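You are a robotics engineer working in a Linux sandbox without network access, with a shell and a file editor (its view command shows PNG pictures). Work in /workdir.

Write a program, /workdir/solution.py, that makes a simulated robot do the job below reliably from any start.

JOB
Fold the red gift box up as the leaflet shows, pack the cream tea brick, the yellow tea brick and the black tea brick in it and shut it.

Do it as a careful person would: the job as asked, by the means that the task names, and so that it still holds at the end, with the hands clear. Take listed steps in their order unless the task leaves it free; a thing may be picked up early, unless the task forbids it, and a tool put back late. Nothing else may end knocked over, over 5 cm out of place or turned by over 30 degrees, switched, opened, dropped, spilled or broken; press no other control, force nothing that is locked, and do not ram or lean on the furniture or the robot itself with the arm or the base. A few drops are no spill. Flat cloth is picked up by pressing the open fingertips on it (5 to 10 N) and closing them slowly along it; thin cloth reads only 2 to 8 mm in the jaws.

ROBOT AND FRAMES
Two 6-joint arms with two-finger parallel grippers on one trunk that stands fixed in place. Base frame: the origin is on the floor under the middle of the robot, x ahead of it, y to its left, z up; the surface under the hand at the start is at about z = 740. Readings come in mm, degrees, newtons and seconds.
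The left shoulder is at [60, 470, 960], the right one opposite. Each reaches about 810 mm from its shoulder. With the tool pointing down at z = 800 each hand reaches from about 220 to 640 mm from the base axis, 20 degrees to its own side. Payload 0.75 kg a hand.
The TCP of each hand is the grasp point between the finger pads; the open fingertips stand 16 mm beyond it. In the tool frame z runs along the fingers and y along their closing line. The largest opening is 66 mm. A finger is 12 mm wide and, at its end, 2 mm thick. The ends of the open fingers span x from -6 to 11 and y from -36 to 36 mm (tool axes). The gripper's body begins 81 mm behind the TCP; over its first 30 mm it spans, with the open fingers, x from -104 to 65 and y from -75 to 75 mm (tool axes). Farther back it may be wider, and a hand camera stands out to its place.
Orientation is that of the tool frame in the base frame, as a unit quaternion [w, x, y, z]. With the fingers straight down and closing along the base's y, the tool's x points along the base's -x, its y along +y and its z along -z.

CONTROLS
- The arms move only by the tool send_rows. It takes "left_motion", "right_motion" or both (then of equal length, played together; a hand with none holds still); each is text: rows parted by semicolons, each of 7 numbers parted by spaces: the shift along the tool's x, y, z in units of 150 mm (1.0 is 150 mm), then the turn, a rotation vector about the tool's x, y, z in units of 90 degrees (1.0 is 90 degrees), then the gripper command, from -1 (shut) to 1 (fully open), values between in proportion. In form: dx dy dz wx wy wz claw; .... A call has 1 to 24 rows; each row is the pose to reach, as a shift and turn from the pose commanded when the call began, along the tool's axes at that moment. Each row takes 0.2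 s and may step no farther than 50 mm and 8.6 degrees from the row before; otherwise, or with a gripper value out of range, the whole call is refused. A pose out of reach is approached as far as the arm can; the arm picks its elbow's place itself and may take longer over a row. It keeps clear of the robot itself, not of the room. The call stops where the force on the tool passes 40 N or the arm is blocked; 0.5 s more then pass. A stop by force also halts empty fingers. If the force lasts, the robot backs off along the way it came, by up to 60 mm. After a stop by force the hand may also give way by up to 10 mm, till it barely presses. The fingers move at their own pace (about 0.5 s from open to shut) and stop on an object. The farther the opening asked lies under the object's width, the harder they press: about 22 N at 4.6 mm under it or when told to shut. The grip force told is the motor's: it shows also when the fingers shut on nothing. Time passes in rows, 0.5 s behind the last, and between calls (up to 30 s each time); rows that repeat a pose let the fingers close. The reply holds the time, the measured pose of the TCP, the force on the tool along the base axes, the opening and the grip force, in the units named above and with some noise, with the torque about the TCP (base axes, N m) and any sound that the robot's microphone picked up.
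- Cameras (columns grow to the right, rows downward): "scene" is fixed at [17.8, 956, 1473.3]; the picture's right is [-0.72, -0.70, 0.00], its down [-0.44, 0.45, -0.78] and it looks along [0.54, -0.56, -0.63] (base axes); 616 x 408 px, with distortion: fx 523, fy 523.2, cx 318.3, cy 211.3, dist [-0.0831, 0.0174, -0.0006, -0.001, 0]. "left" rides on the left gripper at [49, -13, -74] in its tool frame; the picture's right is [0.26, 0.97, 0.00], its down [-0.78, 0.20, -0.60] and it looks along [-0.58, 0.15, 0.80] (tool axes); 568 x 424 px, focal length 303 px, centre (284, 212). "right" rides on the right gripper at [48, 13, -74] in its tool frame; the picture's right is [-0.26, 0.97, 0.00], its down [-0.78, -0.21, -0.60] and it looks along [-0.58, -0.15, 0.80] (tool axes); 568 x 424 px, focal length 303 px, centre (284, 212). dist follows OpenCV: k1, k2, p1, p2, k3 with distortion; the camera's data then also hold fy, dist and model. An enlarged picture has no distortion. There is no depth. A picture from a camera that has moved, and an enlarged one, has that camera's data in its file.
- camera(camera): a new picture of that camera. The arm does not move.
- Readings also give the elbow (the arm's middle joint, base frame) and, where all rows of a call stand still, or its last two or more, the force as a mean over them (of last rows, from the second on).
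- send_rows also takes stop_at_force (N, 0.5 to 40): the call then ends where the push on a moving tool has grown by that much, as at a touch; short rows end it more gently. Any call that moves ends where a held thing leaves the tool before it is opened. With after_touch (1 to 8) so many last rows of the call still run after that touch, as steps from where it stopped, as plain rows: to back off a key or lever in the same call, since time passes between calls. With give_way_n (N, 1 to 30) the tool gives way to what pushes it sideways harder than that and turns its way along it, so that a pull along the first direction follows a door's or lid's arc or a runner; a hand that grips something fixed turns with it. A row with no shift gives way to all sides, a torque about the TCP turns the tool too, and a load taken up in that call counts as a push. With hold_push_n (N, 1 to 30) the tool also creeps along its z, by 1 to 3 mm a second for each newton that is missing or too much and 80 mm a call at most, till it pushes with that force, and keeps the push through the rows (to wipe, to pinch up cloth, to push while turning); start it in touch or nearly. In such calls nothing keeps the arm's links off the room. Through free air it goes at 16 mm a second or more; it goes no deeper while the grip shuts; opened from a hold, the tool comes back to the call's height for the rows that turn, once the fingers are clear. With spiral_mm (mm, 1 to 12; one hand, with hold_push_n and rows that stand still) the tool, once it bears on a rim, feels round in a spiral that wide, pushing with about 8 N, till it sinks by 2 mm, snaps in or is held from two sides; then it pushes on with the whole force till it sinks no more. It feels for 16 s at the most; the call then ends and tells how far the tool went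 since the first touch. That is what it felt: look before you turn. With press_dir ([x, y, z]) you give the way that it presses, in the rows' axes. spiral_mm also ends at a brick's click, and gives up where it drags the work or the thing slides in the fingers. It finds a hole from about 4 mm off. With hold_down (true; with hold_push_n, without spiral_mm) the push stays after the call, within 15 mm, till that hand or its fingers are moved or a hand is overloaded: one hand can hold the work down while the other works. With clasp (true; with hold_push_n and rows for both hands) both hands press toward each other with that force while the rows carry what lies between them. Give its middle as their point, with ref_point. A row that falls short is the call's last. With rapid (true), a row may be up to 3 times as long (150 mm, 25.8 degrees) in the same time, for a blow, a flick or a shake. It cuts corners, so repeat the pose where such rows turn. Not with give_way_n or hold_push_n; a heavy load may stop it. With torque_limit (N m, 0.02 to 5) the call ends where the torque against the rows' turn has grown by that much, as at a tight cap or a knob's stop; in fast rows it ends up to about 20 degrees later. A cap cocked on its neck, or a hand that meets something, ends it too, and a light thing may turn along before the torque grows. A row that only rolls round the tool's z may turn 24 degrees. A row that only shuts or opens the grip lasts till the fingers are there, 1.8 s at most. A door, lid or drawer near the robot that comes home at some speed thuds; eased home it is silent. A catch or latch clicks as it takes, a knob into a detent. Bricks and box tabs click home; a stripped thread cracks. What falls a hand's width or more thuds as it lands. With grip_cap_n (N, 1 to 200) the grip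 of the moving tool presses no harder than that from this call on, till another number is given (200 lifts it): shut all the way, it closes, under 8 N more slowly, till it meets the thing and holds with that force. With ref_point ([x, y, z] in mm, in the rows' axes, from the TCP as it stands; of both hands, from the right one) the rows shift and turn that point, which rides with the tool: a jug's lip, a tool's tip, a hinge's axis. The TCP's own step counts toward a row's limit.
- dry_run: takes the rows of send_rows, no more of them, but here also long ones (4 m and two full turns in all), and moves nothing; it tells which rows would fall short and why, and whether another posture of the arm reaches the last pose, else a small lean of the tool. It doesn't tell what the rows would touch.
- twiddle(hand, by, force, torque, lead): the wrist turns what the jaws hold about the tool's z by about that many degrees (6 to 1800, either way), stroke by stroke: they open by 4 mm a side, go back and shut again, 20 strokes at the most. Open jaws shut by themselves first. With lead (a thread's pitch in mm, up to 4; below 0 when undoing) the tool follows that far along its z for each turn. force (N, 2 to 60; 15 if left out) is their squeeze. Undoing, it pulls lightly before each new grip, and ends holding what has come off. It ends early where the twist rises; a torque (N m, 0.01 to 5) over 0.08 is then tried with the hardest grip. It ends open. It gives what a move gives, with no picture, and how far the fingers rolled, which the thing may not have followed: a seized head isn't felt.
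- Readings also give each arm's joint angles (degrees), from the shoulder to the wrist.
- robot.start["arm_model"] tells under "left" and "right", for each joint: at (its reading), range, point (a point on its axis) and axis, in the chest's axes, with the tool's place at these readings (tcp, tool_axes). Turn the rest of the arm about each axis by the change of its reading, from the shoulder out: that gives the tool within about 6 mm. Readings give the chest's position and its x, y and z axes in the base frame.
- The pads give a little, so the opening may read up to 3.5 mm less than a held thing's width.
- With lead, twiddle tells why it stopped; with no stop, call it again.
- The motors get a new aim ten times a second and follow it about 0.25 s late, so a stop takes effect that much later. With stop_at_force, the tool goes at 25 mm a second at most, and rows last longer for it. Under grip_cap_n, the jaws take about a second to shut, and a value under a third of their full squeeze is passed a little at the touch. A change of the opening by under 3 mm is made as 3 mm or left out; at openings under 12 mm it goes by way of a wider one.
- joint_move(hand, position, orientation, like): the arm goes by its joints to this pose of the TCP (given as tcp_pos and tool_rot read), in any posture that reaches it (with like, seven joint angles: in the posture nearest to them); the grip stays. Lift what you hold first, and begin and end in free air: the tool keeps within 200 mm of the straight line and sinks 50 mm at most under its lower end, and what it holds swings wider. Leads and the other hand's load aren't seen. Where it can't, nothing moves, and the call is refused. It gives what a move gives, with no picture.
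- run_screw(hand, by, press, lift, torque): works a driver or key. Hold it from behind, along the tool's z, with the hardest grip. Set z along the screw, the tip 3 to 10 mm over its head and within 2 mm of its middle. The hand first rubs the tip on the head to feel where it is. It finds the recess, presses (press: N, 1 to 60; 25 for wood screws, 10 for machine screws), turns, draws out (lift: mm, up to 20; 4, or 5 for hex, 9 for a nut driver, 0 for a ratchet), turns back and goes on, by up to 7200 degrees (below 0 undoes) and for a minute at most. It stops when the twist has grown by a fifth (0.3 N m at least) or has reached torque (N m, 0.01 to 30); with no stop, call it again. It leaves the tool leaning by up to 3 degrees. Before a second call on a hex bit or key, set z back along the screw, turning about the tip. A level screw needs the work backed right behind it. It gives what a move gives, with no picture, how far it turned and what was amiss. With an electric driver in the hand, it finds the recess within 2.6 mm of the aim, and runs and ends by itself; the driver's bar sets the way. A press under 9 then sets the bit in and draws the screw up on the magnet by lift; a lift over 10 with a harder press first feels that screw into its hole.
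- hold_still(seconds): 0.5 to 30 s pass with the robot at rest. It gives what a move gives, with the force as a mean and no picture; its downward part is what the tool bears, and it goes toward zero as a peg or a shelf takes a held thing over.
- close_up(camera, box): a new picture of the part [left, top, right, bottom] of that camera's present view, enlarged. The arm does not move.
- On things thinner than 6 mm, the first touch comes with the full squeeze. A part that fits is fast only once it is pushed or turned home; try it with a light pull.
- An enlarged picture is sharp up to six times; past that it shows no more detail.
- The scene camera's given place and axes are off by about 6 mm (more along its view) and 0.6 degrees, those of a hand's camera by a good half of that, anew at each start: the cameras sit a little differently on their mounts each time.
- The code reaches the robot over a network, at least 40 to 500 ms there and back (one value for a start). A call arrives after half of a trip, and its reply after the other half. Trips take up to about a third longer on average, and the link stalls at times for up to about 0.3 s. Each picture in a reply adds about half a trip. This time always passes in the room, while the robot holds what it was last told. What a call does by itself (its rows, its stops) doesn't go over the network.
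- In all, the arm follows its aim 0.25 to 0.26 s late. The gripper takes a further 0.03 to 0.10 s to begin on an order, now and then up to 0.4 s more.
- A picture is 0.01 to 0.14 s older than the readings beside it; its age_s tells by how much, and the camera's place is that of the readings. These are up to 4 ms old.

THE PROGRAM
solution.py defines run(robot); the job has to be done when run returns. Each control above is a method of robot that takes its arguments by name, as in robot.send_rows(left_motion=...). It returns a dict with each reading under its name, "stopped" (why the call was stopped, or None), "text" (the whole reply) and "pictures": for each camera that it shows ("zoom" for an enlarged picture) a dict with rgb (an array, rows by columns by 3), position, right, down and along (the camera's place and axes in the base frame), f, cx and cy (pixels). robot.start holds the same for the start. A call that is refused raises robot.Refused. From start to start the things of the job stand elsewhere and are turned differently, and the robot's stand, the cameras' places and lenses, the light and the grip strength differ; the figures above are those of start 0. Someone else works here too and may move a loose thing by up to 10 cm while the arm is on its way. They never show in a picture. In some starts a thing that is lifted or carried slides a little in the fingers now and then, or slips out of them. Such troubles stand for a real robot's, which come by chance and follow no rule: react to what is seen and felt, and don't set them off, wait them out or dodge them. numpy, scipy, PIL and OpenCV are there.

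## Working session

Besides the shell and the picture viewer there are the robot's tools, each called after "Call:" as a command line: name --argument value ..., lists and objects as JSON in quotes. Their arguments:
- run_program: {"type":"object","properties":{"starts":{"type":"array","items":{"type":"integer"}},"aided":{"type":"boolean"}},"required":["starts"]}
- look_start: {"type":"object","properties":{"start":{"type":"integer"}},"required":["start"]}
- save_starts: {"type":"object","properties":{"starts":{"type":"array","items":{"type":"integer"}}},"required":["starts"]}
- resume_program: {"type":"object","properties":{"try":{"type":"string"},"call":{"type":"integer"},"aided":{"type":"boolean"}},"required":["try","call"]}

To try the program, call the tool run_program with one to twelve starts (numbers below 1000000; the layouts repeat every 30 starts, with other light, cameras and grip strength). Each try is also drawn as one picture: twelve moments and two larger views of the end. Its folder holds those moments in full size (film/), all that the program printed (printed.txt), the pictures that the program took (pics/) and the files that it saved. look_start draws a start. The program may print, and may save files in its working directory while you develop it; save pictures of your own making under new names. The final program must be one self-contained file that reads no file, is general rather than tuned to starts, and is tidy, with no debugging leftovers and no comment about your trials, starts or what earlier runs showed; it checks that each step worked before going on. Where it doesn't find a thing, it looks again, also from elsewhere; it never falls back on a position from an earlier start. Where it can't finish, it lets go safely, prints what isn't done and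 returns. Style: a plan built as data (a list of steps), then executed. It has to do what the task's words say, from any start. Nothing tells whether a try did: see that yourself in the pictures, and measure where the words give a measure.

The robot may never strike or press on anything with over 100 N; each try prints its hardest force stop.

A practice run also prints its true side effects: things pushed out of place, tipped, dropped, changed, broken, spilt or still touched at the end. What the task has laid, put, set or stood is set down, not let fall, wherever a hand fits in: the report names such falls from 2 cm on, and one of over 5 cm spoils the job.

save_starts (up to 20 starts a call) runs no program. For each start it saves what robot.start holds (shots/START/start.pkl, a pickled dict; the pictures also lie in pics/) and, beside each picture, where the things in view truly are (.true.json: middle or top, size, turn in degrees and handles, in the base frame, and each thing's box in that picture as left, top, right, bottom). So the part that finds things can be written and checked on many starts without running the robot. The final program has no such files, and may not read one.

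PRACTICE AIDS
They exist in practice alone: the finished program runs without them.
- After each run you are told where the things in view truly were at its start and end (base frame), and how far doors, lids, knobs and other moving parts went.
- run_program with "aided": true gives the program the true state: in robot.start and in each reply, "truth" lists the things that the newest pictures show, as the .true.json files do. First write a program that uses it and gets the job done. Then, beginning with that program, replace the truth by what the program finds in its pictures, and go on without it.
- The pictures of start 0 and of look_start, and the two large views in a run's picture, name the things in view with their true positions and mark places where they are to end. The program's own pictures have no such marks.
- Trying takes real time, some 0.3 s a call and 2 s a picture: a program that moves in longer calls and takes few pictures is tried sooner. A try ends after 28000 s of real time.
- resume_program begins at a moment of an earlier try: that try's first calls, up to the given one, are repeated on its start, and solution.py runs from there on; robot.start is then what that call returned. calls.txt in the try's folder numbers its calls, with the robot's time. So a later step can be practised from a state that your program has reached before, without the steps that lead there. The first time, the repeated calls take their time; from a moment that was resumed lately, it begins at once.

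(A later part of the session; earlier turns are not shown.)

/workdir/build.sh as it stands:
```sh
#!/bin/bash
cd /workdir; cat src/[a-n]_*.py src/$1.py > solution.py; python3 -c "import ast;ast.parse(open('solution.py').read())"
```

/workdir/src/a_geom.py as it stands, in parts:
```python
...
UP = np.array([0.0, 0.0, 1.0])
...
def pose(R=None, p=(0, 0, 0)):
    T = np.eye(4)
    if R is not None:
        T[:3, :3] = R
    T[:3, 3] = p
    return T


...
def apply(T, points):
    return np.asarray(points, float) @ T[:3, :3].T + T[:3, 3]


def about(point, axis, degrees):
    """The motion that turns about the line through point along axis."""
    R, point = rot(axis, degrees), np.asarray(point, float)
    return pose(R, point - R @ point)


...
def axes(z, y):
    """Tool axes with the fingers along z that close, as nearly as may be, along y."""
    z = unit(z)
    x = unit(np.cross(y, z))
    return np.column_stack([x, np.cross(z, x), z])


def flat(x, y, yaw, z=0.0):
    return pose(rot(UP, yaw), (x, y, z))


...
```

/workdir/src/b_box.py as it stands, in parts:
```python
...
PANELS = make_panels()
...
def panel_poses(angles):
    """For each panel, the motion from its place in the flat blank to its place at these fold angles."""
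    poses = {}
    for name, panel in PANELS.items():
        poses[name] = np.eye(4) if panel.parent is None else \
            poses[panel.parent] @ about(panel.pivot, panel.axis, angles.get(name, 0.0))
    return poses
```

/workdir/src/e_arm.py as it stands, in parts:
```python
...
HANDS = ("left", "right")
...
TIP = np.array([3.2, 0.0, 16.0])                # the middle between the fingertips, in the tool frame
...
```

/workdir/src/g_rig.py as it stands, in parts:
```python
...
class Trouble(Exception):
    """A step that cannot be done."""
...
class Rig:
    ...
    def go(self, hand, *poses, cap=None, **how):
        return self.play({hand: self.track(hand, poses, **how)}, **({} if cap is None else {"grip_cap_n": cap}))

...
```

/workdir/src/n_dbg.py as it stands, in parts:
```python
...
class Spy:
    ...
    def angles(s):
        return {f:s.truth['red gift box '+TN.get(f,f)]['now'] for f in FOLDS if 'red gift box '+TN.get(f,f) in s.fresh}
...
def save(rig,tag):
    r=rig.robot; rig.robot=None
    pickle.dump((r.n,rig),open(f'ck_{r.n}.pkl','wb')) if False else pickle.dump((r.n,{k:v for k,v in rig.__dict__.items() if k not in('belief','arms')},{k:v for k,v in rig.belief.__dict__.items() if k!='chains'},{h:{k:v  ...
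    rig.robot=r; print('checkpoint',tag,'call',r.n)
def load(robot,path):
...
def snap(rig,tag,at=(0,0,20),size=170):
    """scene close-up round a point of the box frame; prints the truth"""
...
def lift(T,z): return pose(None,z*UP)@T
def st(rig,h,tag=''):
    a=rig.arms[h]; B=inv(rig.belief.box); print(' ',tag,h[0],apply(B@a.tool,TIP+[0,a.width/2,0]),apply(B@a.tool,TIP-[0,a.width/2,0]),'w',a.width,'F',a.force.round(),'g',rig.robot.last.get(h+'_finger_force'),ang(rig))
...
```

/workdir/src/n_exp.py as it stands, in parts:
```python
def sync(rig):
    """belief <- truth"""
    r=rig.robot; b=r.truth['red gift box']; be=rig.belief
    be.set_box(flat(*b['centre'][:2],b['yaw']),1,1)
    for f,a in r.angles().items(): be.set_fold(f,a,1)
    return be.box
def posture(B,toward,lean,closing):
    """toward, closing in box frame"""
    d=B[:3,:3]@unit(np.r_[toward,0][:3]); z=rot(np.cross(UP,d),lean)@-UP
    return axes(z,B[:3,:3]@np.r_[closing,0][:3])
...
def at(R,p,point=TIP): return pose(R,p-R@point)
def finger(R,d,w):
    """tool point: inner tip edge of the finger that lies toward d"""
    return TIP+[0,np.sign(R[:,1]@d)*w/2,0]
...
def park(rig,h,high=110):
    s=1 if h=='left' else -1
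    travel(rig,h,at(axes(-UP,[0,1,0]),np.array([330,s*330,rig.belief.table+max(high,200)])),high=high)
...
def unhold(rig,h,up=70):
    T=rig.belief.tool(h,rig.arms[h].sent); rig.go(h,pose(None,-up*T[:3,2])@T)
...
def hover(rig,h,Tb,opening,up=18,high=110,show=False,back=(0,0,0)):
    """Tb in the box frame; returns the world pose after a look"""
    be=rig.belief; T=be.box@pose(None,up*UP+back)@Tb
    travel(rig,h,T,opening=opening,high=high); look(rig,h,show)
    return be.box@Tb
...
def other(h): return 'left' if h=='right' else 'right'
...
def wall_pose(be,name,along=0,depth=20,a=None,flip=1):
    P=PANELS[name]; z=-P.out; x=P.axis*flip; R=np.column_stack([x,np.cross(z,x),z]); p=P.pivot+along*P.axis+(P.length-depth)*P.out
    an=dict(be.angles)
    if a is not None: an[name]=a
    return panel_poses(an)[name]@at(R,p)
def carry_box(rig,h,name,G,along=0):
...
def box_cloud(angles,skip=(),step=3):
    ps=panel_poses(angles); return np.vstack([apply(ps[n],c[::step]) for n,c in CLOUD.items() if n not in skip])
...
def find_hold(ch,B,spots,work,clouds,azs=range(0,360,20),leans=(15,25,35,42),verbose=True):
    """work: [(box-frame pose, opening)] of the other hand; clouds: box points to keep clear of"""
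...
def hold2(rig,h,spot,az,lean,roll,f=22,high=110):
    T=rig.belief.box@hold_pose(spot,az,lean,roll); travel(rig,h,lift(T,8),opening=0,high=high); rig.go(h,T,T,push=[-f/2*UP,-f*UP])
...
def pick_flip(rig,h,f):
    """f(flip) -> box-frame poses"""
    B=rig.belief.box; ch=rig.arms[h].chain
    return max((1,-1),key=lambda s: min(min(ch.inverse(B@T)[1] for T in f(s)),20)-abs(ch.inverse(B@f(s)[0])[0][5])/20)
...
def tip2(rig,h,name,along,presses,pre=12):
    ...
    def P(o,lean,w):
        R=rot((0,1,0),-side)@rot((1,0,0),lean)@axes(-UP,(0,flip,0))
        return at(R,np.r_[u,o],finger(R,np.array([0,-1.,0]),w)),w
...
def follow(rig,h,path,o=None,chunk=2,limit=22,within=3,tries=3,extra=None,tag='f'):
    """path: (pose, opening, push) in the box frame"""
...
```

Call:
resume_program --try "043_start12" --call 420 --aided true

```text
start 12: the program ran to its end; ended at 706 s after 34 calls; force stops 0; side effects: none; picture: runs/044_start12/film.png
truly, at the start (base frame, mm): red gift box middle [406.0, 112.0, 741.0], turned 31.0 degrees; tea brick middle [551.0, -61.0, 749.0], turned 58.0 degrees; red gift box inside top [405.0, 113.0, 743.0], turned 31.0 degrees; tea brick middle [279.0, -153.0, 749.0], turned 10.0 degrees; tea brick middle [368.0, -188.0, 749.0], turned 105.0 degrees; red gift box back wall middle [363.0, 185.0, 741.0], turned to -0.0 degrees (shut 90.0, open 0.0); red gift box left back ear middle [257.0, 121.0, 741.0], turned to 0.0 degrees (shut 90.0, open 0.0); red gift box left side middle [299.0, 49.0, 741.0], turned to 0.0 degrees (shut 90.0, open 0.0); red gift box lid middle [323.0, 253.0, 741.0], turned to -0.0 degrees (shut 90.0, open 0.0); red gift box left lid wing middle [224.0, 197.0, 741.0], turned to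 0.0 degrees (shut 90.0, open 0.0); red gift box left front ear middle [343.0, -26.0, 741.0], turned to -0.0 degrees (shut 90.0, open 0.0); red gift box front wall middle [449.0, 39.0, 741.0], turned to -0.0 degrees (shut 90.0, open 0.0); red gift box lid flap middle [285.0, 317.0, 741.0], turned to 0.0 degrees (shut 90.0, open 0.0); red gift box right back ear middle [470.0, 247.0, 741.0], turned to 0.0 degrees (shut 90.0, open 0.0); red gift box right lid wing middle [419.0, 313.0, 741.0], turned to 0.0 degrees (shut 90.0, open 0.0); red gift box wall top middle [462.0, 17.0, 741.0], turned to -0.0 degrees (shut 90.0, open 0.0)
truly, at the end (base frame, mm): red gift box middle [416.0, -83.0, 742.0], turned 1.0 degrees; tea brick middle [573.0, -171.0, 749.0], turned 110.0 degrees; red gift box lid flap middle [412.0, 139.0, 768.0], turned to 75.8 degrees (shut 90.0, open 0.0); red gift box back wall middle [415.0, 1.0, 742.0], turned to -0.9 degrees (shut 90.0, open 0.0); red gift box left back ear middle [338.0, -20.0, 765.0], turned to 76.5 degrees (shut 90.0, open 0.0); red gift box lid middle [413.0, 80.0, 746.0], turned to 5.2 degrees (shut 90.0, open 0.0); red gift box left lid wing middle [314.0, 80.0, 763.0], turned to 81.8 degrees (shut 90.0, open 0.0); red gift box right back ear middle [493.0, -17.0, 765.0], turned to 75.7 degrees (shut 90.0, open 0.0); red gift box left side middle [314.0, -85.0, 764.0], turned to 88.7 degrees (shut 90.0, open 0.0); red gift box right lid wing middle [512.0, 83.0, 763.0], turned to 83.9 degrees (shut 90.0, open 0.0); red gift box wall top middle [418.0, -142.0, 787.0], turned to 80.3 degrees (shut 90.0, open 0.0); red gift box inner wall middle [417.0, -138.0, 766.0], turned to 98.7 degrees (shut 90.0, open 0.0); red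 gift box right side middle [518.0, -81.0, 764.0], turned to 88.7 degrees (shut 90.0, open 0.0); leaflet middle [700.0, 476.0, 873.0], turned -91.0 degrees
truly, parts that move: red gift box back wall turns from 90 (shut) to 0 (open) degrees: -0 at the start, -0.9 to 2.9 on the way, -0.9 at the end; red gift box left back ear turns from 90 (shut) to 0 (open) degrees: 0 at the start, 0 to 76.5 on the way, 76.5 at the end; red gift box left side turns from 90 (shut) to 0 (open) degrees: 0 at the start, 0 to 88.7 on the way, 88.7 at the end; red gift box lid turns from 90 (shut) to 0 (open) degrees: -0 at the start, -0 to 26.1 on the way, 5.2 at the end; red gift box left lid wing turns from 90 (shut) to 0 (open) degrees: 0 at the start, 0 to 150 on the way, 81.8 at the end; red gift box left front ear turns from 90 (shut) to 0 (open) degrees: -0 at the start, -0 to -0 on the way, -0 at the end; red gift box front wall turns from 90 (shut) to 0 (open) degrees: -0 at the start, -0 to 89.4 on the way, 89.4 at the end; red gift box lid flap turns from 90 (shut) to 0 (open) degrees: 0 at the start, 0 to 148.3 on the way, 75.8 at the end
[421 654s] pre box [502, 26, 742] 90 tilt 0 top=80 inner=98 back=0 lid=5 rs=88 rbe=75 rw=83 ls=88 lbe=76 lw=81
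carry 7.589368531758765
   look right 53 67 shift [ 1.6 -0.9  0.4]
[436 678s] L4 box [415, -82, 742] 1 tilt 0 front=89 top=80 inner=98 lid=5 rs=88 rbe=75 rw=83 ls=88 lbe=76 lw=81
checkpoint L4 call 436
   look left 62 67 shift [-1.9  0.3  0.6]
  under l [  0.7 249.2   1.1] [  0.7 229.4  14.8] w 24.0 F [-7.  7.  6.] g 0.4 | [415, -82] t0 front=89 top=80 inner=99 lid=5 rs=89 rbe=76 rw=84 ls=89 lbe=76 lw=82
hold ((-20, 150, 1), 270, 35, 0, 32, 16, 15, 37)
  held l [  1.2 247.8   0.9] [  1.1 228.   14.6] w 24.0 F [-4.  3.  3.] g 0.7 | [416, -81] t4 flap=15
  f0 f[-3.  4.] lag[-2.  3.] l [  0.3 244.   14.2] [  0.3 223.8  28.3] w 24.6 F [ -1.   3. -12.] g 2.6 | [416, -81] t4 flap=36
  f0 f[-5.  6.] lag[-1.  1.] l [  0.3 243.2  15.4] [  0.4 223.   29.5] w 24.6 F [ -1.   4. -11.] g 2.2 | [416, -81] t4 flap=39
  f5 f[-7.  4.] lag[-2.  0.] l [ -0.  228.7  26.9] [  0.  208.3  41.1] w 24.9 F [-4.  8. -6.] g 2.8 | [416, -81] t4 flap=72
  f10 f[-9. -0.] lag[-1. -2.] l [  0.2 208.9  27.6] [ -0.  189.   41.6] w 24.3 F [-7.  9.  6.] g 0.8 | [416, -81] t4 flap=113
  f15 f[-9. -5.] lag[ 1. -1.] l [  0.2 195.5  17.1] [  0.2 175.9  30.9] w 24.0 F [-7.  7.  8.] g 0.0 | [416, -81] t4 flap=148
  rest l [ -0.7 245.8  76.3] [ -0.7 226.2  90.1] w 24.0 F [ 8. -5. -5.] g 0.1 | [416, -83] t0 flap=76
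[454 706s] flap box [416, -83, 742] 1 tilt 0 front=89 top=80 inner=98 back=0 lid=5 flap=75 rs=88 rbe=75 rw=83 ls=88 lbe=76 lw=81
checkpoint flap call 454
```

```bash
cd /workdir; cat >> src/n_exp.py <<'EOF'
def lid_pose(back,lid,flip,s=100,lean=40,w=64,u=0,off=0):
    M=panel_poses({'back':back,'lid':lid})['lid']; p=apply(M,(u,106.5+s,-off)); p[2]=max(p[2],1.5)
    R=posture(np.eye(4),(0,1),lean,(0,flip)); return at(R,p,finger(R,np.array([0,1.,0]),w)),w,M[:3,2]
def back_up(rig,h,top=22):
    be=rig.belief; o=other(h); an=dict(be.angles)
    path=lambda f:[lid_pose(a,min(a/3,8),f,s=np.interp(a,[0,60],[104,95])) for a in range(0,91,6)]+[lid_pose(90,l,f,s=95) for l in np.linspace(12,top,3)]
    flip=pick_flip(rig,h,lambda f:[p[0] for p in path(f)]); P=path(flip)
    c=find_hold(rig.arms[o].chain,be.box,[(0,v,1) for v in (-10,)],[p[:2] for p in P[::4]],np.vstack([box_cloud(an,('floor',)),box_cloud(dict(an,back=90,lid=top),('floor',))]),azs=(250,270,290),leans=(15,25,35))[0]
    hold2(rig,o,*c[1:5],f=20)
    T=hover(rig,h,pose(None,(0,26,0))@P[0][0],64,up=25); B=be.box; rig.go(h,T); rig.go(h,B@P[0][0],speed=6); st(rig,h,'under')
    follow(rig,h,[(T,w,3*n) for T,w,n in P],o,chunk=5,within=3,tries=2); snap(rig,'up',(0,60,60),200)
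    rig.go(h,*[B@p[0] for p in P[:5:-1]],speed=16); rig.go(h,B@pose(None,(0,35,0))@P[6][0]); unhold(rig,o); st(rig,h,'rest')
EOF
cat > src/x_2.py <<'EOF'
def run(robot):
    rig=load(robot,'044_start12/ck_454.pkl'); be=rig.belief
    snap(rig,'pre',(0,100,20),220); B=sync(rig)
    back_up(rig,'left'); park(rig,'left',200); snap(rig,'back',(0,60,60),200); sync(rig)
    save(rig,'back')
EOF
./build.sh x_2
```

```text
(no output)
```

Call:
resume_program --try "044_start12" --call 454 --aided true

```text
start 12: the program ran to its end; ended at 748 s after 27 calls; force stops 0; side effects: none; picture: runs/045_start12/film.png
truly, at the start (base frame, mm): red gift box middle [406.0, 112.0, 741.0], turned 31.0 degrees; tea brick middle [551.0, -61.0, 749.0], turned 58.0 degrees; red gift box inside top [405.0, 113.0, 743.0], turned 31.0 degrees; tea brick middle [279.0, -153.0, 749.0], turned 10.0 degrees; tea brick middle [368.0, -188.0, 749.0], turned 105.0 degrees; red gift box back wall middle [363.0, 185.0, 741.0], turned to -0.0 degrees (shut 90.0, open 0.0); red gift box left back ear middle [257.0, 121.0, 741.0], turned to 0.0 degrees (shut 90.0, open 0.0); red gift box left side middle [299.0, 49.0, 741.0], turned to 0.0 degrees (shut 90.0, open 0.0); red gift box lid middle [323.0, 253.0, 741.0], turned to -0.0 degrees (shut 90.0, open 0.0); red gift box left lid wing middle [224.0, 197.0, 741.0], turned to 0.0 degrees (shut 90.0, open 0.0); red gift box left front ear middle [343.0, -26.0, 741.0], turned to -0.0 degrees (shut 90.0, open 0.0); red gift box front wall middle [449.0, 39.0, 741.0], turned to -0.0 degrees (shut 90.0, open 0.0); red gift box lid flap middle [285.0, 317.0, 741.0], turned to 0.0 degrees (shut 90.0, open 0.0); red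 gift box right back ear middle [470.0, 247.0, 741.0], turned to 0.0 degrees (shut 90.0, open 0.0); red gift box right lid wing middle [419.0, 313.0, 741.0], turned to 0.0 degrees (shut 90.0, open 0.0); red gift box wall top middle [462.0, 17.0, 741.0], turned to -0.0 degrees (shut 90.0, open 0.0)
truly, at the end (base frame, mm): red gift box middle [416.0, -83.0, 741.0], turned 1.0 degrees; tea brick middle [573.0, -171.0, 749.0], turned 110.0 degrees; red gift box inside top [416.0, -82.0, 743.0], turned 1.0 degrees; tea brick middle [256.0, -159.0, 749.0], turned 30.0 degrees; red gift box wall top middle [417.0, -142.0, 787.0], turned to 80.3 degrees (shut 90.0, open 0.0); red gift box inner wall middle [417.0, -138.0, 766.0], turned to 98.7 degrees (shut 90.0, open 0.0); red gift box front wall middle [417.0, -145.0, 764.0], turned to 89.4 degrees (shut 90.0, open 0.0); red gift box right front ear middle [491.0, -141.0, 765.0], turned to 89.8 degrees (shut 90.0, open 0.0); red gift box left side middle [314.0, -85.0, 764.0], turned to 88.7 degrees (shut 90.0, open 0.0); red gift box right side middle [518.0, -82.0, 764.0], turned to 88.6 degrees (shut 90.0, open 0.0); red gift box left back ear middle [338.0, -21.0, 764.0], turned to 76.6 degrees (shut 90.0, open 0.0); red gift box back wall middle [415.0, 1.0, 742.0], turned to 0.6 degrees (shut 90.0, open 0.0); red gift box lid middle [414.0, 75.0, 764.0], turned to 22.7 degrees (shut 90.0, open 0.0); red gift box left lid wing middle [314.0, 69.0, 780.0], turned to 81.8 degrees (shut 90.0, open 0.0); red gift box right lid wing middle [512.0, 73.0, 780.0], turned to 83.9 degrees (shut 90.0, open 0.0); red gift box lid flap middle [413.0, 124.0, 805.0], turned to 76.0 degrees (shut 90.0, open 0.0)
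truly, parts that move: red gift box back wall turns from 90 (shut) to 0 (open) degrees: -0 at the start, -0.9 to 17.2 on the way, 0.6 at the end; red gift box left back ear turns from 90 (shut) to 0 (open) degrees: 0 at the start, 0 to 76.6 on the way, 76.6 at the end; red gift box left side turns from 90 (shut) to 0 (open) degrees: 0 at the start, 0 to 88.7 on the way, 88.7 at the end; red gift box lid turns from 90 (shut) to 0 (open) degrees: -0 at the start, -0 to 57.6 on the way, 22.7 at the end; red gift box left lid wing turns from 90 (shut) to 0 (open) degrees: 0 at the start, 0 to 81.9 on the way, 81.8 at the end; red gift box left front ear turns from 90 (shut) to 0 (open) degrees: -0 at the start, -0 to -0 on the way, -0 at the end; red gift box front wall turns from 90 (shut) to 0 (open) degrees: -0 at the start, -0 to 89.4 on the way, 89.4 at the end; red gift box lid flap turns from 90 (shut) to 0 (open) degrees: 0 at the start, 0 to 148.3 on the way, 76 at the end
[455 706s] pre box [416, -83, 742] 1 tilt 0 top=80 inner=98 back=0 lid=5 flap=75 rs=88 rbe=75 rw=83 ls=88 lbe=76 lw=81
hold ((0, -10, 1), 270, 15, 90, 20, 4, 27, 70)
   look left 79 87 shift [-1.4  0.5 -0.1]
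  under l [  0.9 213.7   1.1] [  0.9 164.5  41.9] w 63.9 F [-7.  6.  5.] g 0.1 | [417, -83] t0 front=89 top=80 inner=99 lid=6 flap=76 rs=89 rfe=90 rw=84 ls=89 lw=82
  f0 f[-2.  3.] lag[-1. -0.] l [  1.  189.4  71.7] [  1.  140.4 113.1] w 64.2 F [-0.  1. -8.] g 1.0 | [417, -83] t0 back=14 lid=23 lbe=76
  f5 f[-4.  1.] lag[-1. -1.] l [  0.  134.9 122.4] [ -0.2  86.  164. ] w 64.2 F [-10.   9.   0.] g 0.5 | [417, -83] t0 back=17 lid=58 rbe=76
  f10 f[-6. -1.] lag[2. 0.] l [ -3.1  62.3 140.9] [ -3.3  13.6 182.2] w 63.9 F [-11.  11.  -0.] g 0.1 | [417, -83] t0 back=0 lid=23
  f10 f[-4. -1.] lag[3. 0.] l [ -3.1  61.5 141. ] [ -3.4  12.8 182.4] w 63.9 F [-11.  10.   0.] g 0.1 | [417, -83] t0 
  f15 f[-2. -2.] lag[-2.  2.] l [  1.8  29.7 132.8] [  1.7 -19.3 173.8] w 63.9 F [-11.  14.   0.] g 0.0 | [417, -83] t0 
  f15 f[-4. -1.] lag[-0.  1.] l [  0.8  27.6 134.1] [  0.6 -21.5 175.1] w 63.9 F [-12.  14.  -1.] g 0.0 | [417, -83] t0 
[474 737s] up box [417, -83, 741] 1 tilt 0 front=89 top=80 inner=98 lid=22 rs=88 rfe=89 rbe=76 ls=88 lbe=76 lw=81
  rest l [ -1.  206.1  95.3] [ -1.  157.1 136.3] w 63.9 F [ 7. -6. -4.] g 0.1 | [416, -83] t0 
[481 748s] back box [416, -83, 741] 1 tilt 0 front=89 top=80 inner=98 back=0 lid=22 rs=88 rfe=89 rbe=76 ls=88 lbe=76 lw=81
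checkpoint back call 481
```

```bash
cd /workdir
cat >> src/n_exp.py <<'EOF'
def back_up(rig,h,top=22):
    be=rig.belief; o=other(h); an=dict(be.angles); b0=max(an['back'],0); l0=an['lid']
    path=lambda f:[lid_pose(a,l0+min((a-b0)/3,8),f,s=np.interp(a,[b0,60],[100,92])) for a in np.linspace(b0,90,14)]+[lid_pose(90,l,f,s=92) for l in np.linspace(l0+12,top,3)]
    flip=pick_flip(rig,h,lambda f:[p[0] for p in path(f)]); P=path(flip)
    c=find_hold(rig.arms[o].chain,be.box,[(0,v,1) for v in (-10,)],[p[:2] for p in P[::4]],np.vstack([box_cloud(an,('floor',)),box_cloud(dict(an,back=90,lid=top),('floor',))]),azs=(250,270,290),leans=(15,25,35))[0]
    hold2(rig,o,*c[1:5],f=20)
    T=hover(rig,h,pose(None,(0,30,0))@P[0][0],64,up=25); B=be.box; rig.go(h,T); rig.go(h,B@P[0][0],speed=6); st(rig,h,'under')
    follow(rig,h,[(T,w,3*n) for T,w,n in P],o,chunk=3,within=4,tries=1); snap(rig,'up',(0,60,60),200)
    rig.go(h,*[B@p[0] for p in P[:3:-1]],speed=16); rig.go(h,B@pose(None,(0,35,0))@P[4][0]); unhold(rig,o); st(rig,h,'rest')
EOF
cat > src/x_2.py <<'EOF'
def run(robot):
    rig=load(robot,'044_start12/ck_454.pkl'); be=rig.belief
    snap(rig,'pre',(0,100,20),220); B=sync(rig); park(rig,'left')
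    tip2(rig,'right','left side',-15*np.sign(PANELS['left side'].axis[1]),[('back',40,(40,95,1),90)],pre=22); snap(rig,'tipped',(0,100,20),220); sync(rig)
    save(rig,'tipped'); park(rig,'left')
    back_up(rig,'left'); park(rig,'left',200); snap(rig,'back',(0,60,60),200); sync(rig)
    save(rig,'back')
EOF
./build.sh x_2
```

```text
(no output)
```

Call:
resume_program --try "044_start12" --call 454 --aided true

```text
start 12: the program ran to its end; ended at 782 s after 48 calls; force stops 0; side effects: none; picture: runs/046_start12/film.png
truly, at the start (base frame, mm): red gift box middle [406.0, 112.0, 741.0], turned 31.0 degrees; tea brick middle [551.0, -61.0, 749.0], turned 58.0 degrees; red gift box inside top [405.0, 113.0, 743.0], turned 31.0 degrees; tea brick middle [279.0, -153.0, 749.0], turned 10.0 degrees; tea brick middle [368.0, -188.0, 749.0], turned 105.0 degrees; red gift box back wall middle [363.0, 185.0, 741.0], turned to -0.0 degrees (shut 90.0, open 0.0); red gift box left back ear middle [257.0, 121.0, 741.0], turned to 0.0 degrees (shut 90.0, open 0.0); red gift box left side middle [299.0, 49.0, 741.0], turned to 0.0 degrees (shut 90.0, open 0.0); red gift box lid middle [323.0, 253.0, 741.0], turned to -0.0 degrees (shut 90.0, open 0.0); red gift box left lid wing middle [224.0, 197.0, 741.0], turned to 0.0 degrees (shut 90.0, open 0.0); red gift box left front ear middle [343.0, -26.0, 741.0], turned to -0.0 degrees (shut 90.0, open 0.0); red gift box front wall middle [449.0, 39.0, 741.0], turned to -0.0 degrees (shut 90.0, open 0.0); red gift box lid flap middle [285.0, 317.0, 741.0], turned to 0.0 degrees (shut 90.0, open 0.0); red gift box right back ear middle [470.0, 247.0, 741.0], turned to 0.0 degrees (shut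 90.0, open 0.0); red gift box right lid wing middle [419.0, 313.0, 741.0], turned to 0.0 degrees (shut 90.0, open 0.0); red gift box wall top middle [462.0, 17.0, 741.0], turned to -0.0 degrees (shut 90.0, open 0.0)
truly, at the end (base frame, mm): red gift box middle [416.0, -83.0, 741.0], turned 1.0 degrees; tea brick middle [573.0, -171.0, 749.0], turned 110.0 degrees; red gift box inside top [416.0, -81.0, 743.0], turned 1.0 degrees; tea brick middle [256.0, -159.0, 749.0], turned 30.0 degrees; red gift box wall top middle [417.0, -142.0, 787.0], turned to 80.3 degrees (shut 90.0, open 0.0); red gift box inner wall middle [417.0, -138.0, 766.0], turned to 98.7 degrees (shut 90.0, open 0.0); red gift box front wall middle [417.0, -145.0, 764.0], turned to 89.4 degrees (shut 90.0, open 0.0); red gift box right front ear middle [490.0, -140.0, 765.0], turned to 89.9 degrees (shut 90.0, open 0.0); red gift box right side middle [518.0, -81.0, 764.0], turned to 88.5 degrees (shut 90.0, open 0.0); red gift box left side middle [314.0, -85.0, 764.0], turned to 88.6 degrees (shut 90.0, open 0.0); red gift box left back ear middle [338.0, -21.0, 765.0], turned to 77.1 degrees (shut 90.0, open 0.0); red gift box right back ear middle [492.0, -18.0, 765.0], turned to 76.3 degrees (shut 90.0, open 0.0); red gift box back wall middle [414.0, 1.0, 743.0], turned to 2.9 degrees (shut 90.0, open 0.0); red gift box lid middle [413.0, 74.0, 769.0], turned to 23.3 degrees (shut 90.0, open 0.0); red gift box right lid wing middle [512.0, 71.0, 785.0], turned to 83.9 degrees (shut 90.0, open 0.0); red gift box left lid wing middle [314.0, 68.0, 785.0], turned to 81.8 degrees (shut 90.0, open 0.0)
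truly, parts that move: red gift box back wall turns from 90 (shut) to 0 (open) degrees: -0 at the start, -0.9 to 19.2 on the way, 2.9 at the end; red gift box left back ear turns from 90 (shut) to 0 (open) degrees: 0 at the start, 0 to 77.2 on the way, 77.1 at the end; red gift box left side turns from 90 (shut) to 0 (open) degrees: 0 at the start, 0 to 88.8 on the way, 88.6 at the end; red gift box lid turns from 90 (shut) to 0 (open) degrees: -0 at the start, -0 to 65.4 on the way, 23.3 at the end; red gift box left lid wing turns from 90 (shut) to 0 (open) degrees: 0 at the start, 0 to 81.8 on the way, 81.8 at the end; red gift box left front ear turns from 90 (shut) to 0 (open) degrees: -0 at the start, -0 to 89.7 on the way, 89.7 at the end; red gift box front wall turns from 90 (shut) to 0 (open) degrees: -0 at the start, -0 to 89.4 on the way, 89.4 at the end; red gift box lid flap turns from 90 (shut) to 0 (open) degrees: 0 at the start, 0 to 76.3 on the way, 70.9 at the end
[455 706s] pre box [416, -83, 742] 1 tilt 0 front=89 top=80 inner=98 back=0 lid=5 flap=75 rs=88 rfe=89 rbe=75 rw=83 ls=88 lbe=76 lw=81
   look right 35 74 shift [-0.2 -0.  -0.7]
hold ((40, 95, 1), 90, 35, 45, 56, 10, 17, 23)
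  tipped r [-105.    17.4   77.6] [-103.2   17.4   77.6] w 1.8 F [-13. -25.   9.] g 32.9 | [415, -71] t36 front=89 top=80 inner=99 back=19 lid=17 flap=76 rs=88 rbe=76 rw=84 ls=88 lfe=90 lbe=77
  rest r [-114.1  -28.8   63.7] [-92.2 -28.8  64.1] w 21.9 F [ 7.  9. -6.] g 0.0 | [416, -83] t0 back=2 lid=8 flap=75 lw=82
[474 737s] tipped box [416, -83, 741] 1 tilt 0 front=89 top=80 inner=98 back=2 lid=7 flap=74 rbe=76 rw=83 ls=88 lfe=89 lbe=76 lw=81
checkpoint tipped call 474
hold ((0, -10, 1), 270, 15, 90, 3, 4, 27, 70)
   look left 83 98 shift [-0.7  0.2 -0.1]
  under l [  0.1 207.8  18. ] [  0.1 158.8  59.1] w 63.9 F [-7.  6.  3.] g 0.3 | [416, -83] t0 back=4 rfe=90
  f0 f[-1.  3.] lag[-1. -2.] l [  0.4 192.9  60.3] [  0.2 143.9 101.9] w 64.2 F [-0.  0. -7.] g 0.7 | [416, -83] t0 back=14 lid=17
  f3 f[-5. -0.] lag[-1.  1.] l [ -0.  159.5 100.3] [ -0.4 110.3 141.5] w 64.2 F [-1.  2. -9.] g 1.1 | [416, -83] t0 back=18 lid=40
  f6 f[-7. -1.] lag[-0.  1.] l [  0.5 116.9 124.8] [  0.5  67.8 166.2] w 64.2 F [-10.  11.   0.] g 0.7 | [416, -83] t0 lid=65
  f9 f[-6. -1.] lag[1. 0.] l [ -2.2  68.9 136.7] [ -2.3  20.1 177.9] w 63.9 F [-10.  10.  -1.] g 0.1 | [416, -83] t0 back=3 lid=27 flap=76
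  f12 f[-6. -2.] lag[0. 2.] l [ -0.8  31.4 131.2] [ -1.1 -17.6 172.3] w 63.9 F [-11.  13.  -0.] g 0.0 | [416, -83] t0 
  f15 f[-6. -1.] lag[-0.  0.] l [  0.1  28.6 132. ] [ -0.1 -20.4 173.1] w 63.9 F [-12.  13.  -1.] g 0.0 | [416, -83] t0 
[494 769s] up box [416, -83, 741] 1 tilt 0 front=89 top=80 inner=98 back=2 lid=27 rs=88 rfe=89 rbe=76 ls=88 lfe=89 lbe=77 lw=81
  rest l [  0.1 205.6  90.6] [  0.2 156.5 131.4] w 63.9 F [ 9. -6. -5.] g 0.0 | [416, -83] t0 lid=23 flap=71
[502 782s] back box [416, -83, 741] 1 tilt 0 front=89 top=80 inner=98 back=2 lid=23 rs=88 rfe=89 rbe=76 rw=83 ls=88 lfe=89 lbe=77
checkpoint back call 502
```

```bash
cd /workdir; cat >> src/n_exp.py <<'EOF'
def tip2(rig,h,name,along,presses,pre=12):
    be=rig.belief; ch=rig.arms[h].chain; o=other(h); first=True
    C=PANELS[presses[0][0]]
    def T0(f):
        T=wall_pose(be,name,along,flip=f,depth=18); return about(apply(T,TIP),C.axis,pre)@T
    f=pick_flip(rig,h,lambda f:[T0(f),about(C.pivot,C.axis,-30)@T0(f)]); Tb=T0(f)
    T=hover(rig,h,Tb,26,up=32); rig.go(h,T); rig.go(h,T,T,opening=0,cap=200); B=be.box
    for crease,a,spot,az in presses:
        C=PANELS[crease]; M=lambda s: about(C.pivot,C.axis,-a*s)
        c=find_hold(rig.arms[o].chain,B,[spot],[(M(s)@Tb,4) for s in (0,.5,1)],np.vstack([apply(M(s),box_cloud(be.angles,('front','top','inner') if az<0 else ('back','lid','flap'))) for s in (0,1)]),azs=[az-30,az,az+30])[0]
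        hold2(rig,o,*c[1:5],f=22,high=110 if first else 12); first=False
        for s in (.4,.7,1): rig.go(h,B@M(s-.15)@Tb,B@M(s)@Tb,push=-4*UP); st(rig,h,'tipped')
        rig.go(h,B@M(.5)@Tb,T); unhold(rig,o,14)
    unhold(rig,o,50); rig.go(h,T,T,opening=22); rig.go(h,pose(None,-40*T[:3,2])@T); st(rig,h,'rest')
EOF
sed -i "s/('back',40,(40,95,1),90)/('back',45,(40,95,1),90)/" src/x_2.py
sed -i "s/    save(rig,'tipped'); park(rig,'left')/    save(rig,'tipped'); park(rig,'left')\n    if be.angles['back']<8: return/" src/x_2.py
./build.sh x_2
```

```text
(no output)
```

Call:
resume_program --try "044_start12" --call 454 --aided true

```text
start 12: the program ran to its end; ended at 744 s after 25 calls; force stops 0; side effects: none; picture: runs/047_start12/film.png
truly, at the start (base frame, mm): red gift box middle [406.0, 112.0, 741.0], turned 31.0 degrees; tea brick middle [551.0, -61.0, 749.0], turned 58.0 degrees; red gift box inside top [405.0, 113.0, 743.0], turned 31.0 degrees; tea brick middle [279.0, -153.0, 749.0], turned 10.0 degrees; tea brick middle [368.0, -188.0, 749.0], turned 105.0 degrees; red gift box back wall middle [363.0, 185.0, 741.0], turned to -0.0 degrees (shut 90.0, open 0.0); red gift box left back ear middle [257.0, 121.0, 741.0], turned to 0.0 degrees (shut 90.0, open 0.0); red gift box left side middle [299.0, 49.0, 741.0], turned to 0.0 degrees (shut 90.0, open 0.0); red gift box lid middle [323.0, 253.0, 741.0], turned to -0.0 degrees (shut 90.0, open 0.0); red gift box left lid wing middle [224.0, 197.0, 741.0], turned to 0.0 degrees (shut 90.0, open 0.0); red gift box left front ear middle [343.0, -26.0, 741.0], turned to -0.0 degrees (shut 90.0, open 0.0); red gift box front wall middle [449.0, 39.0, 741.0], turned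 to -0.0 degrees (shut 90.0, open 0.0); red gift box lid flap middle [285.0, 317.0, 741.0], turned to 0.0 degrees (shut 90.0, open 0.0); red gift box right back ear middle [470.0, 247.0, 741.0], turned to 0.0 degrees (shut 90.0, open 0.0); red gift box right lid wing middle [419.0, 313.0, 741.0], turned to 0.0 degrees (shut 90.0, open 0.0); red gift box wall top middle [462.0, 17.0, 741.0], turned to -0.0 degrees (shut 90.0, open 0.0)
truly, at the end (base frame, mm): red gift box middle [416.0, -84.0, 741.0], turned 1.0 degrees; tea brick middle [573.0, -171.0, 749.0], turned 110.0 degrees; red gift box inside top [416.0, -82.0, 743.0], turned 1.0 degrees; tea brick middle [256.0, -159.0, 749.0], turned 30.0 degrees; red gift box left side middle [314.0, -85.0, 764.0], turned to 88.8 degrees (shut 90.0, open 0.0); red gift box left front ear middle [343.0, -143.0, 765.0], turned to 89.6 degrees (shut 90.0, open 0.0); red gift box wall top middle [417.0, -142.0, 787.0], turned to 80.3 degrees (shut 90.0, open 0.0); red gift box left back ear middle [338.0, -21.0, 764.0], turned to 76.7 degrees (shut 90.0, open 0.0); red gift box inner wall middle [417.0, -138.0, 766.0], turned to 98.7 degrees (shut 90.0, open 0.0); red gift box front wall middle [417.0, -145.0, 764.0], turned to 89.4 degrees (shut 90.0, open 0.0); red gift box back wall middle [414.0, 1.0, 742.0], turned to 2.2 degrees (shut 90.0, open 0.0); red gift box right front ear middle [490.0, -141.0, 765.0], turned to 89.9 degrees (shut 90.0, open 0.0); red gift box left lid wing middle [314.0, 77.0, 770.0], turned to 81.8 degrees (shut 90.0, open 0.0); red gift box right back ear middle [492.0, -18.0, 765.0], turned to 76.0 degrees (shut 90.0, open 0.0); red gift box right side middle [518.0, -82.0, 764.0], turned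 to 88.5 degrees (shut 90.0, open 0.0); red gift box lid middle [413.0, 79.0, 753.0], turned to 7.7 degrees (shut 90.0, open 0.0)
truly, parts that move: red gift box back wall turns from 90 (shut) to 0 (open) degrees: -0 at the start, -0.9 to 20.1 on the way, 2.2 at the end; red gift box left back ear turns from 90 (shut) to 0 (open) degrees: 0 at the start, 0 to 77.3 on the way, 76.7 at the end; red gift box left side turns from 90 (shut) to 0 (open) degrees: 0 at the start, 0 to 88.8 on the way, 88.8 at the end; red gift box lid turns from 90 (shut) to 0 (open) degrees: -0 at the start, -0 to 15.5 on the way, 7.7 at the end; red gift box left lid wing turns from 90 (shut) to 0 (open) degrees: 0 at the start, 0 to 81.8 on the way, 81.8 at the end; red gift box left front ear turns from 90 (shut) to 0 (open) degrees: -0 at the start, -0 to 89.9 on the way, 89.6 at the end; red gift box front wall turns from 90 (shut) to 0 (open) degrees: -0 at the start, -0 to 89.4 on the way, 89.4 at the end; red gift box lid flap turns from 90 (shut) to 0 (open) degrees: 0 at the start, 0 to 75.8 on the way, 74.4 at the end
[455 706s] pre box [416, -83, 742] 1 tilt 0 front=89 top=80 inner=98 back=0 lid=5 flap=75 rs=88 rfe=89 rbe=75 rw=83 ls=88 lbe=76 lw=81
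   look right 35 73 shift [ 0.1  0.1 -0.3]
hold ((40, 95, 1), 90, 35, 45, 50, 9, 17, 23)
  tipped r [-104.9   -3.5   46.9] [-103.1   -3.5   47. ] w 1.8 F [ -7. -10.   2.] g 33.1 | [415, -82] t16 front=89 top=80 inner=99 back=14 lid=5 flap=76 rs=89 rbe=76 rw=84 ls=89 lfe=90 lbe=76
  tipped r [-105.     4.5   60.8] [-103.2    4.5   60.8] w 1.8 F [-10. -21.   7.] g 33.2 | [415, -78] t25 back=18 lid=8
  tipped r [-105.4   19.9   76.7] [-103.6   19.9   76.7] w 1.8 F [-14. -29.  12.] g 32.9 | [415, -70] t36 back=20 lid=16 rbe=77
  rest r [-114.2  -28.1   64. ] [-92.3 -28.2  64.5] w 21.9 F [ 7.  8. -6.] g 0.0 | [416, -84] t0 back=2 lid=8 flap=74 lw=82
[476 740s] tipped box [416, -84, 741] 1 tilt 0 front=89 top=80 inner=98 back=2 lid=7 flap=74 rbe=76 rw=83 ls=88 lfe=89 lbe=76 lw=81
checkpoint tipped call 476
```

```bash
cd /workdir
cat >> src/n_exp.py <<'EOF'
def squeeze_pose(an,name,a,flip,r=30,depth=18):
    P=PANELS[name]; S=PANELS[P.parent]; ps=panel_poses(dict(an,**{name:a})); p=P.pivot+(20.1-depth)*S.out
    W=apply(ps[name],p+r*P.out); O=apply(ps[P.parent],p-r*P.out); half=np.radians(180-a)/2
    R=axes(-ps[P.parent][:3,:3]@S.out,flip*(O-W)); return at(R,(W+O)/2),min(np.linalg.norm(O-W)+3*np.cos(half)+14*np.sin(half),66)
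def flatten_ear(rig,h,name,top=172):
    be=rig.belief; an=dict(be.angles); a0=an[name]; o=other(h)
    flip=pick_flip(rig,h,lambda f:[squeeze_pose(an,name,a,f)[0] for a in (a0-8,top)]); P=[squeeze_pose(an,name,a,flip) for a in np.linspace(a0-8,top,9)]
    c=find_hold(rig.arms[o].chain,be.box,[(0,-10,1)],P[::2],box_cloud(an,('floor',)),azs=range(0,360,30),leans=(25,35))[0]; hold2(rig,o,*c[1:5],f=20)
    T=hover(rig,h,P[0][0],66,up=35); B=be.box; rig.go(h,T); st(rig,h,'down')
    for part in (P[:3],P[3:6],P[6:]): rig.go(h,*[B@T for T,w in part],opening=[w for T,w in part],speed=24); st(rig,h,'sq')
    T=B@P[-1][0]; rig.go(h,T,T,opening=0); st(rig,h,'shut')
    rig.go(h,*[B@T for T,w in P[::-1]],opening=[w+3 for T,w in P[::-1]],speed=30); rig.go(h,lift(B@P[0][0],50)); unhold(rig,o); st(rig,h,'rest')
EOF
cat > src/x_2.py <<'EOF'
def run(robot):
    rig=load(robot,'044_start12/ck_454.pkl'); be=rig.belief
    snap(rig,'pre',(0,100,20),220); B=sync(rig); park(rig,'right'); park(rig,'left')
    flatten_ear(rig,'left','left back ear'); park(rig,'right'); flatten_ear(rig,'left','right back ear'); snap(rig,'ears',(0,100,20),220); sync(rig)
    save(rig,'ears'); park(rig,'left')
    if min(be.angles['left back ear'],be.angles['right back ear'])<83: return
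    back_up(rig,'left'); park(rig,'left',200); snap(rig,'back',(0,60,60),200); sync(rig)
    save(rig,'back')
EOF
./build.sh x_2
```

```text
(no output)
```

Call:
resume_program --try "044_start12" --call 454 --aided true

```text
start 12: the program crashed; ended at 762 s after 30 calls; force stops 2, the hardest at 46 N; side effects: none; picture: runs/048_start12/film.png
truly, at the start (base frame, mm): red gift box middle [406.0, 112.0, 741.0], turned 31.0 degrees; tea brick middle [551.0, -61.0, 749.0], turned 58.0 degrees; red gift box inside top [405.0, 113.0, 743.0], turned 31.0 degrees; tea brick middle [279.0, -153.0, 749.0], turned 10.0 degrees; tea brick middle [368.0, -188.0, 749.0], turned 105.0 degrees; red gift box back wall middle [363.0, 185.0, 741.0], turned to -0.0 degrees (shut 90.0, open 0.0); red gift box left back ear middle [257.0, 121.0, 741.0], turned to 0.0 degrees (shut 90.0, open 0.0); red gift box left side middle [299.0, 49.0, 741.0], turned to 0.0 degrees (shut 90.0, open 0.0); red gift box lid middle [323.0, 253.0, 741.0], turned to -0.0 degrees (shut 90.0, open 0.0); red gift box left lid wing middle [224.0, 197.0, 741.0], turned to 0.0 degrees (shut 90.0, open 0.0); red gift box left front ear middle [343.0, -26.0, 741.0], turned to -0.0 degrees (shut 90.0, open 0.0); red gift box front wall middle [449.0, 39.0, 741.0], turned to -0.0 degrees (shut 90.0, open 0.0); red gift box lid flap middle [285.0, 317.0, 741.0], turned to 0.0 degrees (shut 90.0, open 0.0); red gift box right back ear middle [470.0, 247.0, 741.0], turned to 0.0 degrees (shut 90.0, open 0.0); red gift box right lid wing middle [419.0, 313.0, 741.0], turned to 0.0 degrees (shut 90.0, open 0.0); red gift box wall top middle [462.0, 17.0, 741.0], turned to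 -0.0 degrees (shut 90.0, open 0.0)
truly, at the end (base frame, mm): red gift box middle [417.0, -93.0, 741.0], turned 1.0 degrees; tea brick middle [573.0, -171.0, 749.0], turned 110.0 degrees; red gift box inside top [417.0, -92.0, 743.0], turned 1.0 degrees; tea brick middle [256.0, -159.0, 749.0], turned 30.0 degrees; tea brick middle [307.0, -217.0, 749.0], turned 138.0 degrees; red gift box left back ear middle [336.0, -24.0, 763.0], turned to 60.2 degrees (shut 90.0, open 0.0); red gift box wall top middle [418.0, -152.0, 787.0], turned to 87.3 degrees (shut 90.0, open 0.0); red gift box inner wall middle [418.0, -148.0, 765.0], turned to 91.8 degrees (shut 90.0, open 0.0); red gift box front wall middle [418.0, -155.0, 764.0], turned to 89.3 degrees (shut 90.0, open 0.0); red gift box left lid wing middle [314.0, 68.0, 764.0], turned to 81.8 degrees (shut 90.0, open 0.0); red gift box right front ear middle [491.0, -150.0, 765.0], turned to 89.6 degrees (shut 90.0, open 0.0); red gift box left side middle [316.0, -96.0, 764.0], turned to 91.7 degrees (shut 90.0, open 0.0); red gift box back wall middle [415.0, -9.0, 741.0], turned to -0.0 degrees (shut 90.0, open 0.0); red gift box right side middle [518.0, -91.0, 764.0], turned to 89.0 degrees (shut 90.0, open 0.0); red gift box lid middle [413.0, 70.0, 748.0], turned to 6.2 degrees (shut 90.0, open 0.0); red gift box right back ear middle [492.0, -27.0, 764.0], turned to 75.7 degrees (shut 90.0, open 0.0)
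truly, parts that move: red gift box back wall turns from 90 (shut) to 0 (open) degrees: -0 at the start, -0.9 to 0.1 on the way, -0 at the end; red gift box left back ear turns from 90 (shut) to 0 (open) degrees: 0 at the start, 0 to 76.5 on the way, 60.2 at the end; red gift box left side turns from 90 (shut) to 0 (open) degrees: 0 at the start, 0 to 91.7 on the way, 91.7 at the end; red gift box lid turns from 90 (shut) to 0 (open) degrees: -0 at the start, -0 to 6.4 on the way, 6.2 at the end; red gift box left lid wing turns from 90 (shut) to 0 (open) degrees: 0 at the start, 0 to 81.8 on the way, 81.8 at the end; red gift box left front ear turns from 90 (shut) to 0 (open) degrees: -0 at the start, -0 to -0 on the way, -0 at the end; red gift box front wall turns from 90 (shut) to 0 (open) degrees: -0 at the start, -0 to 89.4 on the way, 89.3 at the end; red gift box lid flap turns from 90 (shut) to 0 (open) degrees: 0 at the start, 0 to 75.8 on the way, 75.8 at the end
32.4 F [-6. 14. 12.] g 0.1 | [416, -86] t0 
  sq l [-92.7  21.1  45.8] [-101.    20.5   45.5] w 8.4 F [ 10. -20.   4.] g 0.0 | [416, -86] t0 
  shut l [-98.9  20.8  45.8] [-98.9  20.8  45.8] w 0.0 F [  8. -19.   4.] g 23.7 | [416, -86] t0 
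  rest l [-68.1  75.4  79.6] [-105.3   20.9   79. ] w 66.0 F [  5. -11.  -4.] g 0.1 | [417, -93] t0 lbe=60
hold ((0, -10, 1), 180, 25, 90, 3, 16, 28, 40)
   [481] ['right hand out of reach, approached as far as the arm can: row 3 (row 3: the arm would meet the other arm; short by 8.0 mm and 5.0 degrees)']
   [482] ['the left wrist leant on something, up to 19 N', 'stopped in row 7 (right hand): the force on the tool passed its limit at 40 N (the readings are from after the stop) (hand on the other arm); the commanded pose is now the measured one']
   [483] ['the left wrist leant on something, up to 43 N', 'hardest press of base, trunk or arm so far: 42 N', 'stopped in row 10 (left hand): the force on the tool passed its limit at 46 N (the readings are from after the stop) (hand on the other arm); the commanded pose is now the measured one']
   [484] ['the left wrist leant on something, up to 12 N', 'hardest press of base, trunk or arm so far: 42 N']
Traceback (most recent call last):
  File "solution.py", line 1348, in run
    flatten_ear(rig,'left','left back ear'); park(rig,'right'); flatten_ear(rig,'left','right back ear'); snap(rig,'ears',(0,100,20),220); sync(rig)
                                                                ~~~~~~~~~~~^^^^^^^^^^^^^^^^^^^^^^^^^^^^^
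  File "solution.py", line 1341, in flatten_ear
    T=hover(rig,h,P[0][0],66,up=35); B=be.box; rig.go(h,T); st(rig,h,'down')
  File "solution.py", line 922, in hover
    travel(rig,h,T,opening=opening,high=high); look(rig,h,show)
    ~~~~~~^^^^^^^^^^^^^^^^^^^^^^^^^^^^^^^^^^^
  File "solution.py", line 1297, in travel
    rig.swing(h,up(T),opening=opening); rig.go(h,T,speed=16)
    ~~~~~~~~~^^^^^^^^^^^^^^^^^^^^^^^^^
  File "solution.py", line 738, in swing
    start, end = arm.sent, arm.reading_for(goal)
                           ~~~~~~~~~~~~~~~^^^^^^
  File "solution.py", line 612, in reading_for
    raise Trouble(f"the {self.hand} hand does not reach {np.round(T[:3, 3])}")
<run_path>.Trouble: the left hand does not reach [504. -29. 865.]
```

```bash
cd /workdir; head -12 runs/048_start12/printed.txt
```

```text
[455 706s] pre box [416, -83, 742] 1 tilt 0 front=89 top=80 inner=98 back=0 lid=5 flap=75 rs=88 rfe=89 rbe=75 rw=83 ls=88 lbe=76 lw=81
hold ((0, -10, 1), 300, 25, 90, -6, 0, 22, 40)
   look left 61 95 shift [-1.6  0.7 -1.5]
  down l [-66.7  72.1  45.2] [-104.5   19.4   45.2] w 64.8 F [ 2. -1. 22.] g 0.1 | [416, -86] t0 front=89 top=87 inner=92 lid=6 rs=89 rfe=90 rbe=76 ls=92 lbe=76 lw=82
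  sq l [-65.8  54.   45.3] [-103.5   19.7   45. ] w 51.0 F [-8. 17. 15.] g 0.0 | [416, -86] t0 
  sq l [-72.6  32.7  45.7] [-102.4   19.8   45. ] w 32.4 F [-6. 14. 12.] g 0.1 | [416, -86] t0 
  sq l [-92.7  21.1  45.8] [-101.    20.5   45.5] w 8.4 F [ 10. -20.   4.] g 0.0 | [416, -86] t0 
  shut l [-98.9  20.8  45.8] [-98.9  20.8  45.8] w 0.0 F [  8. -19.   4.] g 23.7 | [416, -86] t0 
  rest l [-68.1  75.4  79.6] [-105.3   20.9   79. ] w 66.0 F [  5. -11.  -4.] g 0.1 | [417, -93] t0 lbe=60
hold ((0, -10, 1), 180, 25, 90, 3, 16, 28, 40)
   [481] ['right hand out of reach, approached as far as the arm can: row 3 (row 3: the arm would meet the other arm; short by 8.0 mm and 5.0 degrees)']
   [482] ['the left wrist leant on something, up to 19 N', 'stopped in row 7 (right hand): the force on the tool passed its limit at 40 N (the readings are from after the stop) (hand on the other arm); the commanded pose is now the measured one']
```

```bash
cd /workdir; cat >> src/n_exp.py <<'EOF'
def squeeze_pose(an,name,a,flip,r=28,depth=17,gap=0):
    P=PANELS[name]; S=PANELS[P.parent]; ps=panel_poses(dict(an,**{name:a})); p=P.pivot+(20.1-depth)*S.out; half=np.radians(180-a)/2; off=(1.5+8*np.sin(half)+gap)*UP
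    W=apply(ps[name],p+r*P.out-off); O=apply(ps[P.parent],p-r*P.out-off)
    R=axes(-ps[P.parent][:3,:3]@S.out,flip*(O-W)); return at(R,(W+O)/2),min(np.linalg.norm(O-W),66)
def flatten_ear(rig,h,name,top=170):
    be=rig.belief; an=dict(be.angles); a0=an[name]; o=other(h); s=np.sign(PANELS[name].pivot[0])
    flip=pick_flip(rig,h,lambda f:[squeeze_pose(an,name,a,f)[0] for a in (a0,top)]); P=[squeeze_pose(an,name,a0,flip,gap=5)]+[squeeze_pose(an,name,a,flip) for a in np.linspace(a0,top,8)]
    c=find_hold(rig.arms[o].chain,be.box,[(-s*u,-10,1) for u in (20,50)],P[::2],box_cloud(an,('floor',)),azs=range(0,360,30),leans=(15,25,35))[0]
    if c[5]<15: raise Trouble('gap')
    hold2(rig,o,*c[1:5],f=20)
    T=hover(rig,h,P[0][0],P[0][1],up=35); B=be.box; rig.go(h,T); st(rig,h,'down')
    for part in (P[1:4],P[4:7],P[7:]): rig.go(h,*[B@T for T,w in part],opening=[w for T,w in part],speed=24); st(rig,h,'sq')
    T=B@P[-1][0]; rig.go(h,T,T,opening=0); st(rig,h,'shut')
    rig.go(h,*[B@T for T,w in P[::-1]],opening=[w+3 for T,w in P[::-1]],speed=30); rig.go(h,lift(B@P[0][0],50)); unhold(rig,o); st(rig,h,'rest')
EOF
cat > src/x_2.py <<'EOF'
def run(robot):
    rig=load(robot,'044_start12/ck_454.pkl'); be=rig.belief
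    snap(rig,'pre',(0,100,20),220); B=sync(rig); park(rig,'right'); park(rig,'left')
    carry_box(rig,'left','left side',flat(390,20,-90,be.table),along=0); snap(rig,'L1',(0,100,20),220); sync(rig); save(rig,'L1')
    for h in HANDS:
        park(rig,h); flatten_ear(rig,h,h+' back ear'); park(rig,h); snap(rig,'ears',(0,100,20),220); sync(rig)
    save(rig,'ears')
    if min(be.angles['left back ear'],be.angles['right back ear'])<83: return
    park(rig,'left'); carry_box(rig,'left','left side',flat(415,-60,0,be.table),along=0); snap(rig,'L4',(0,100,20),220); sync(rig); park(rig,'left'); save(rig,'L4')
    back_up(rig,'left'); park(rig,'left',200); snap(rig,'back',(0,60,60),200); sync(rig)
    save(rig,'back')
EOF
./build.sh x_2
```

```text
(no output)
```

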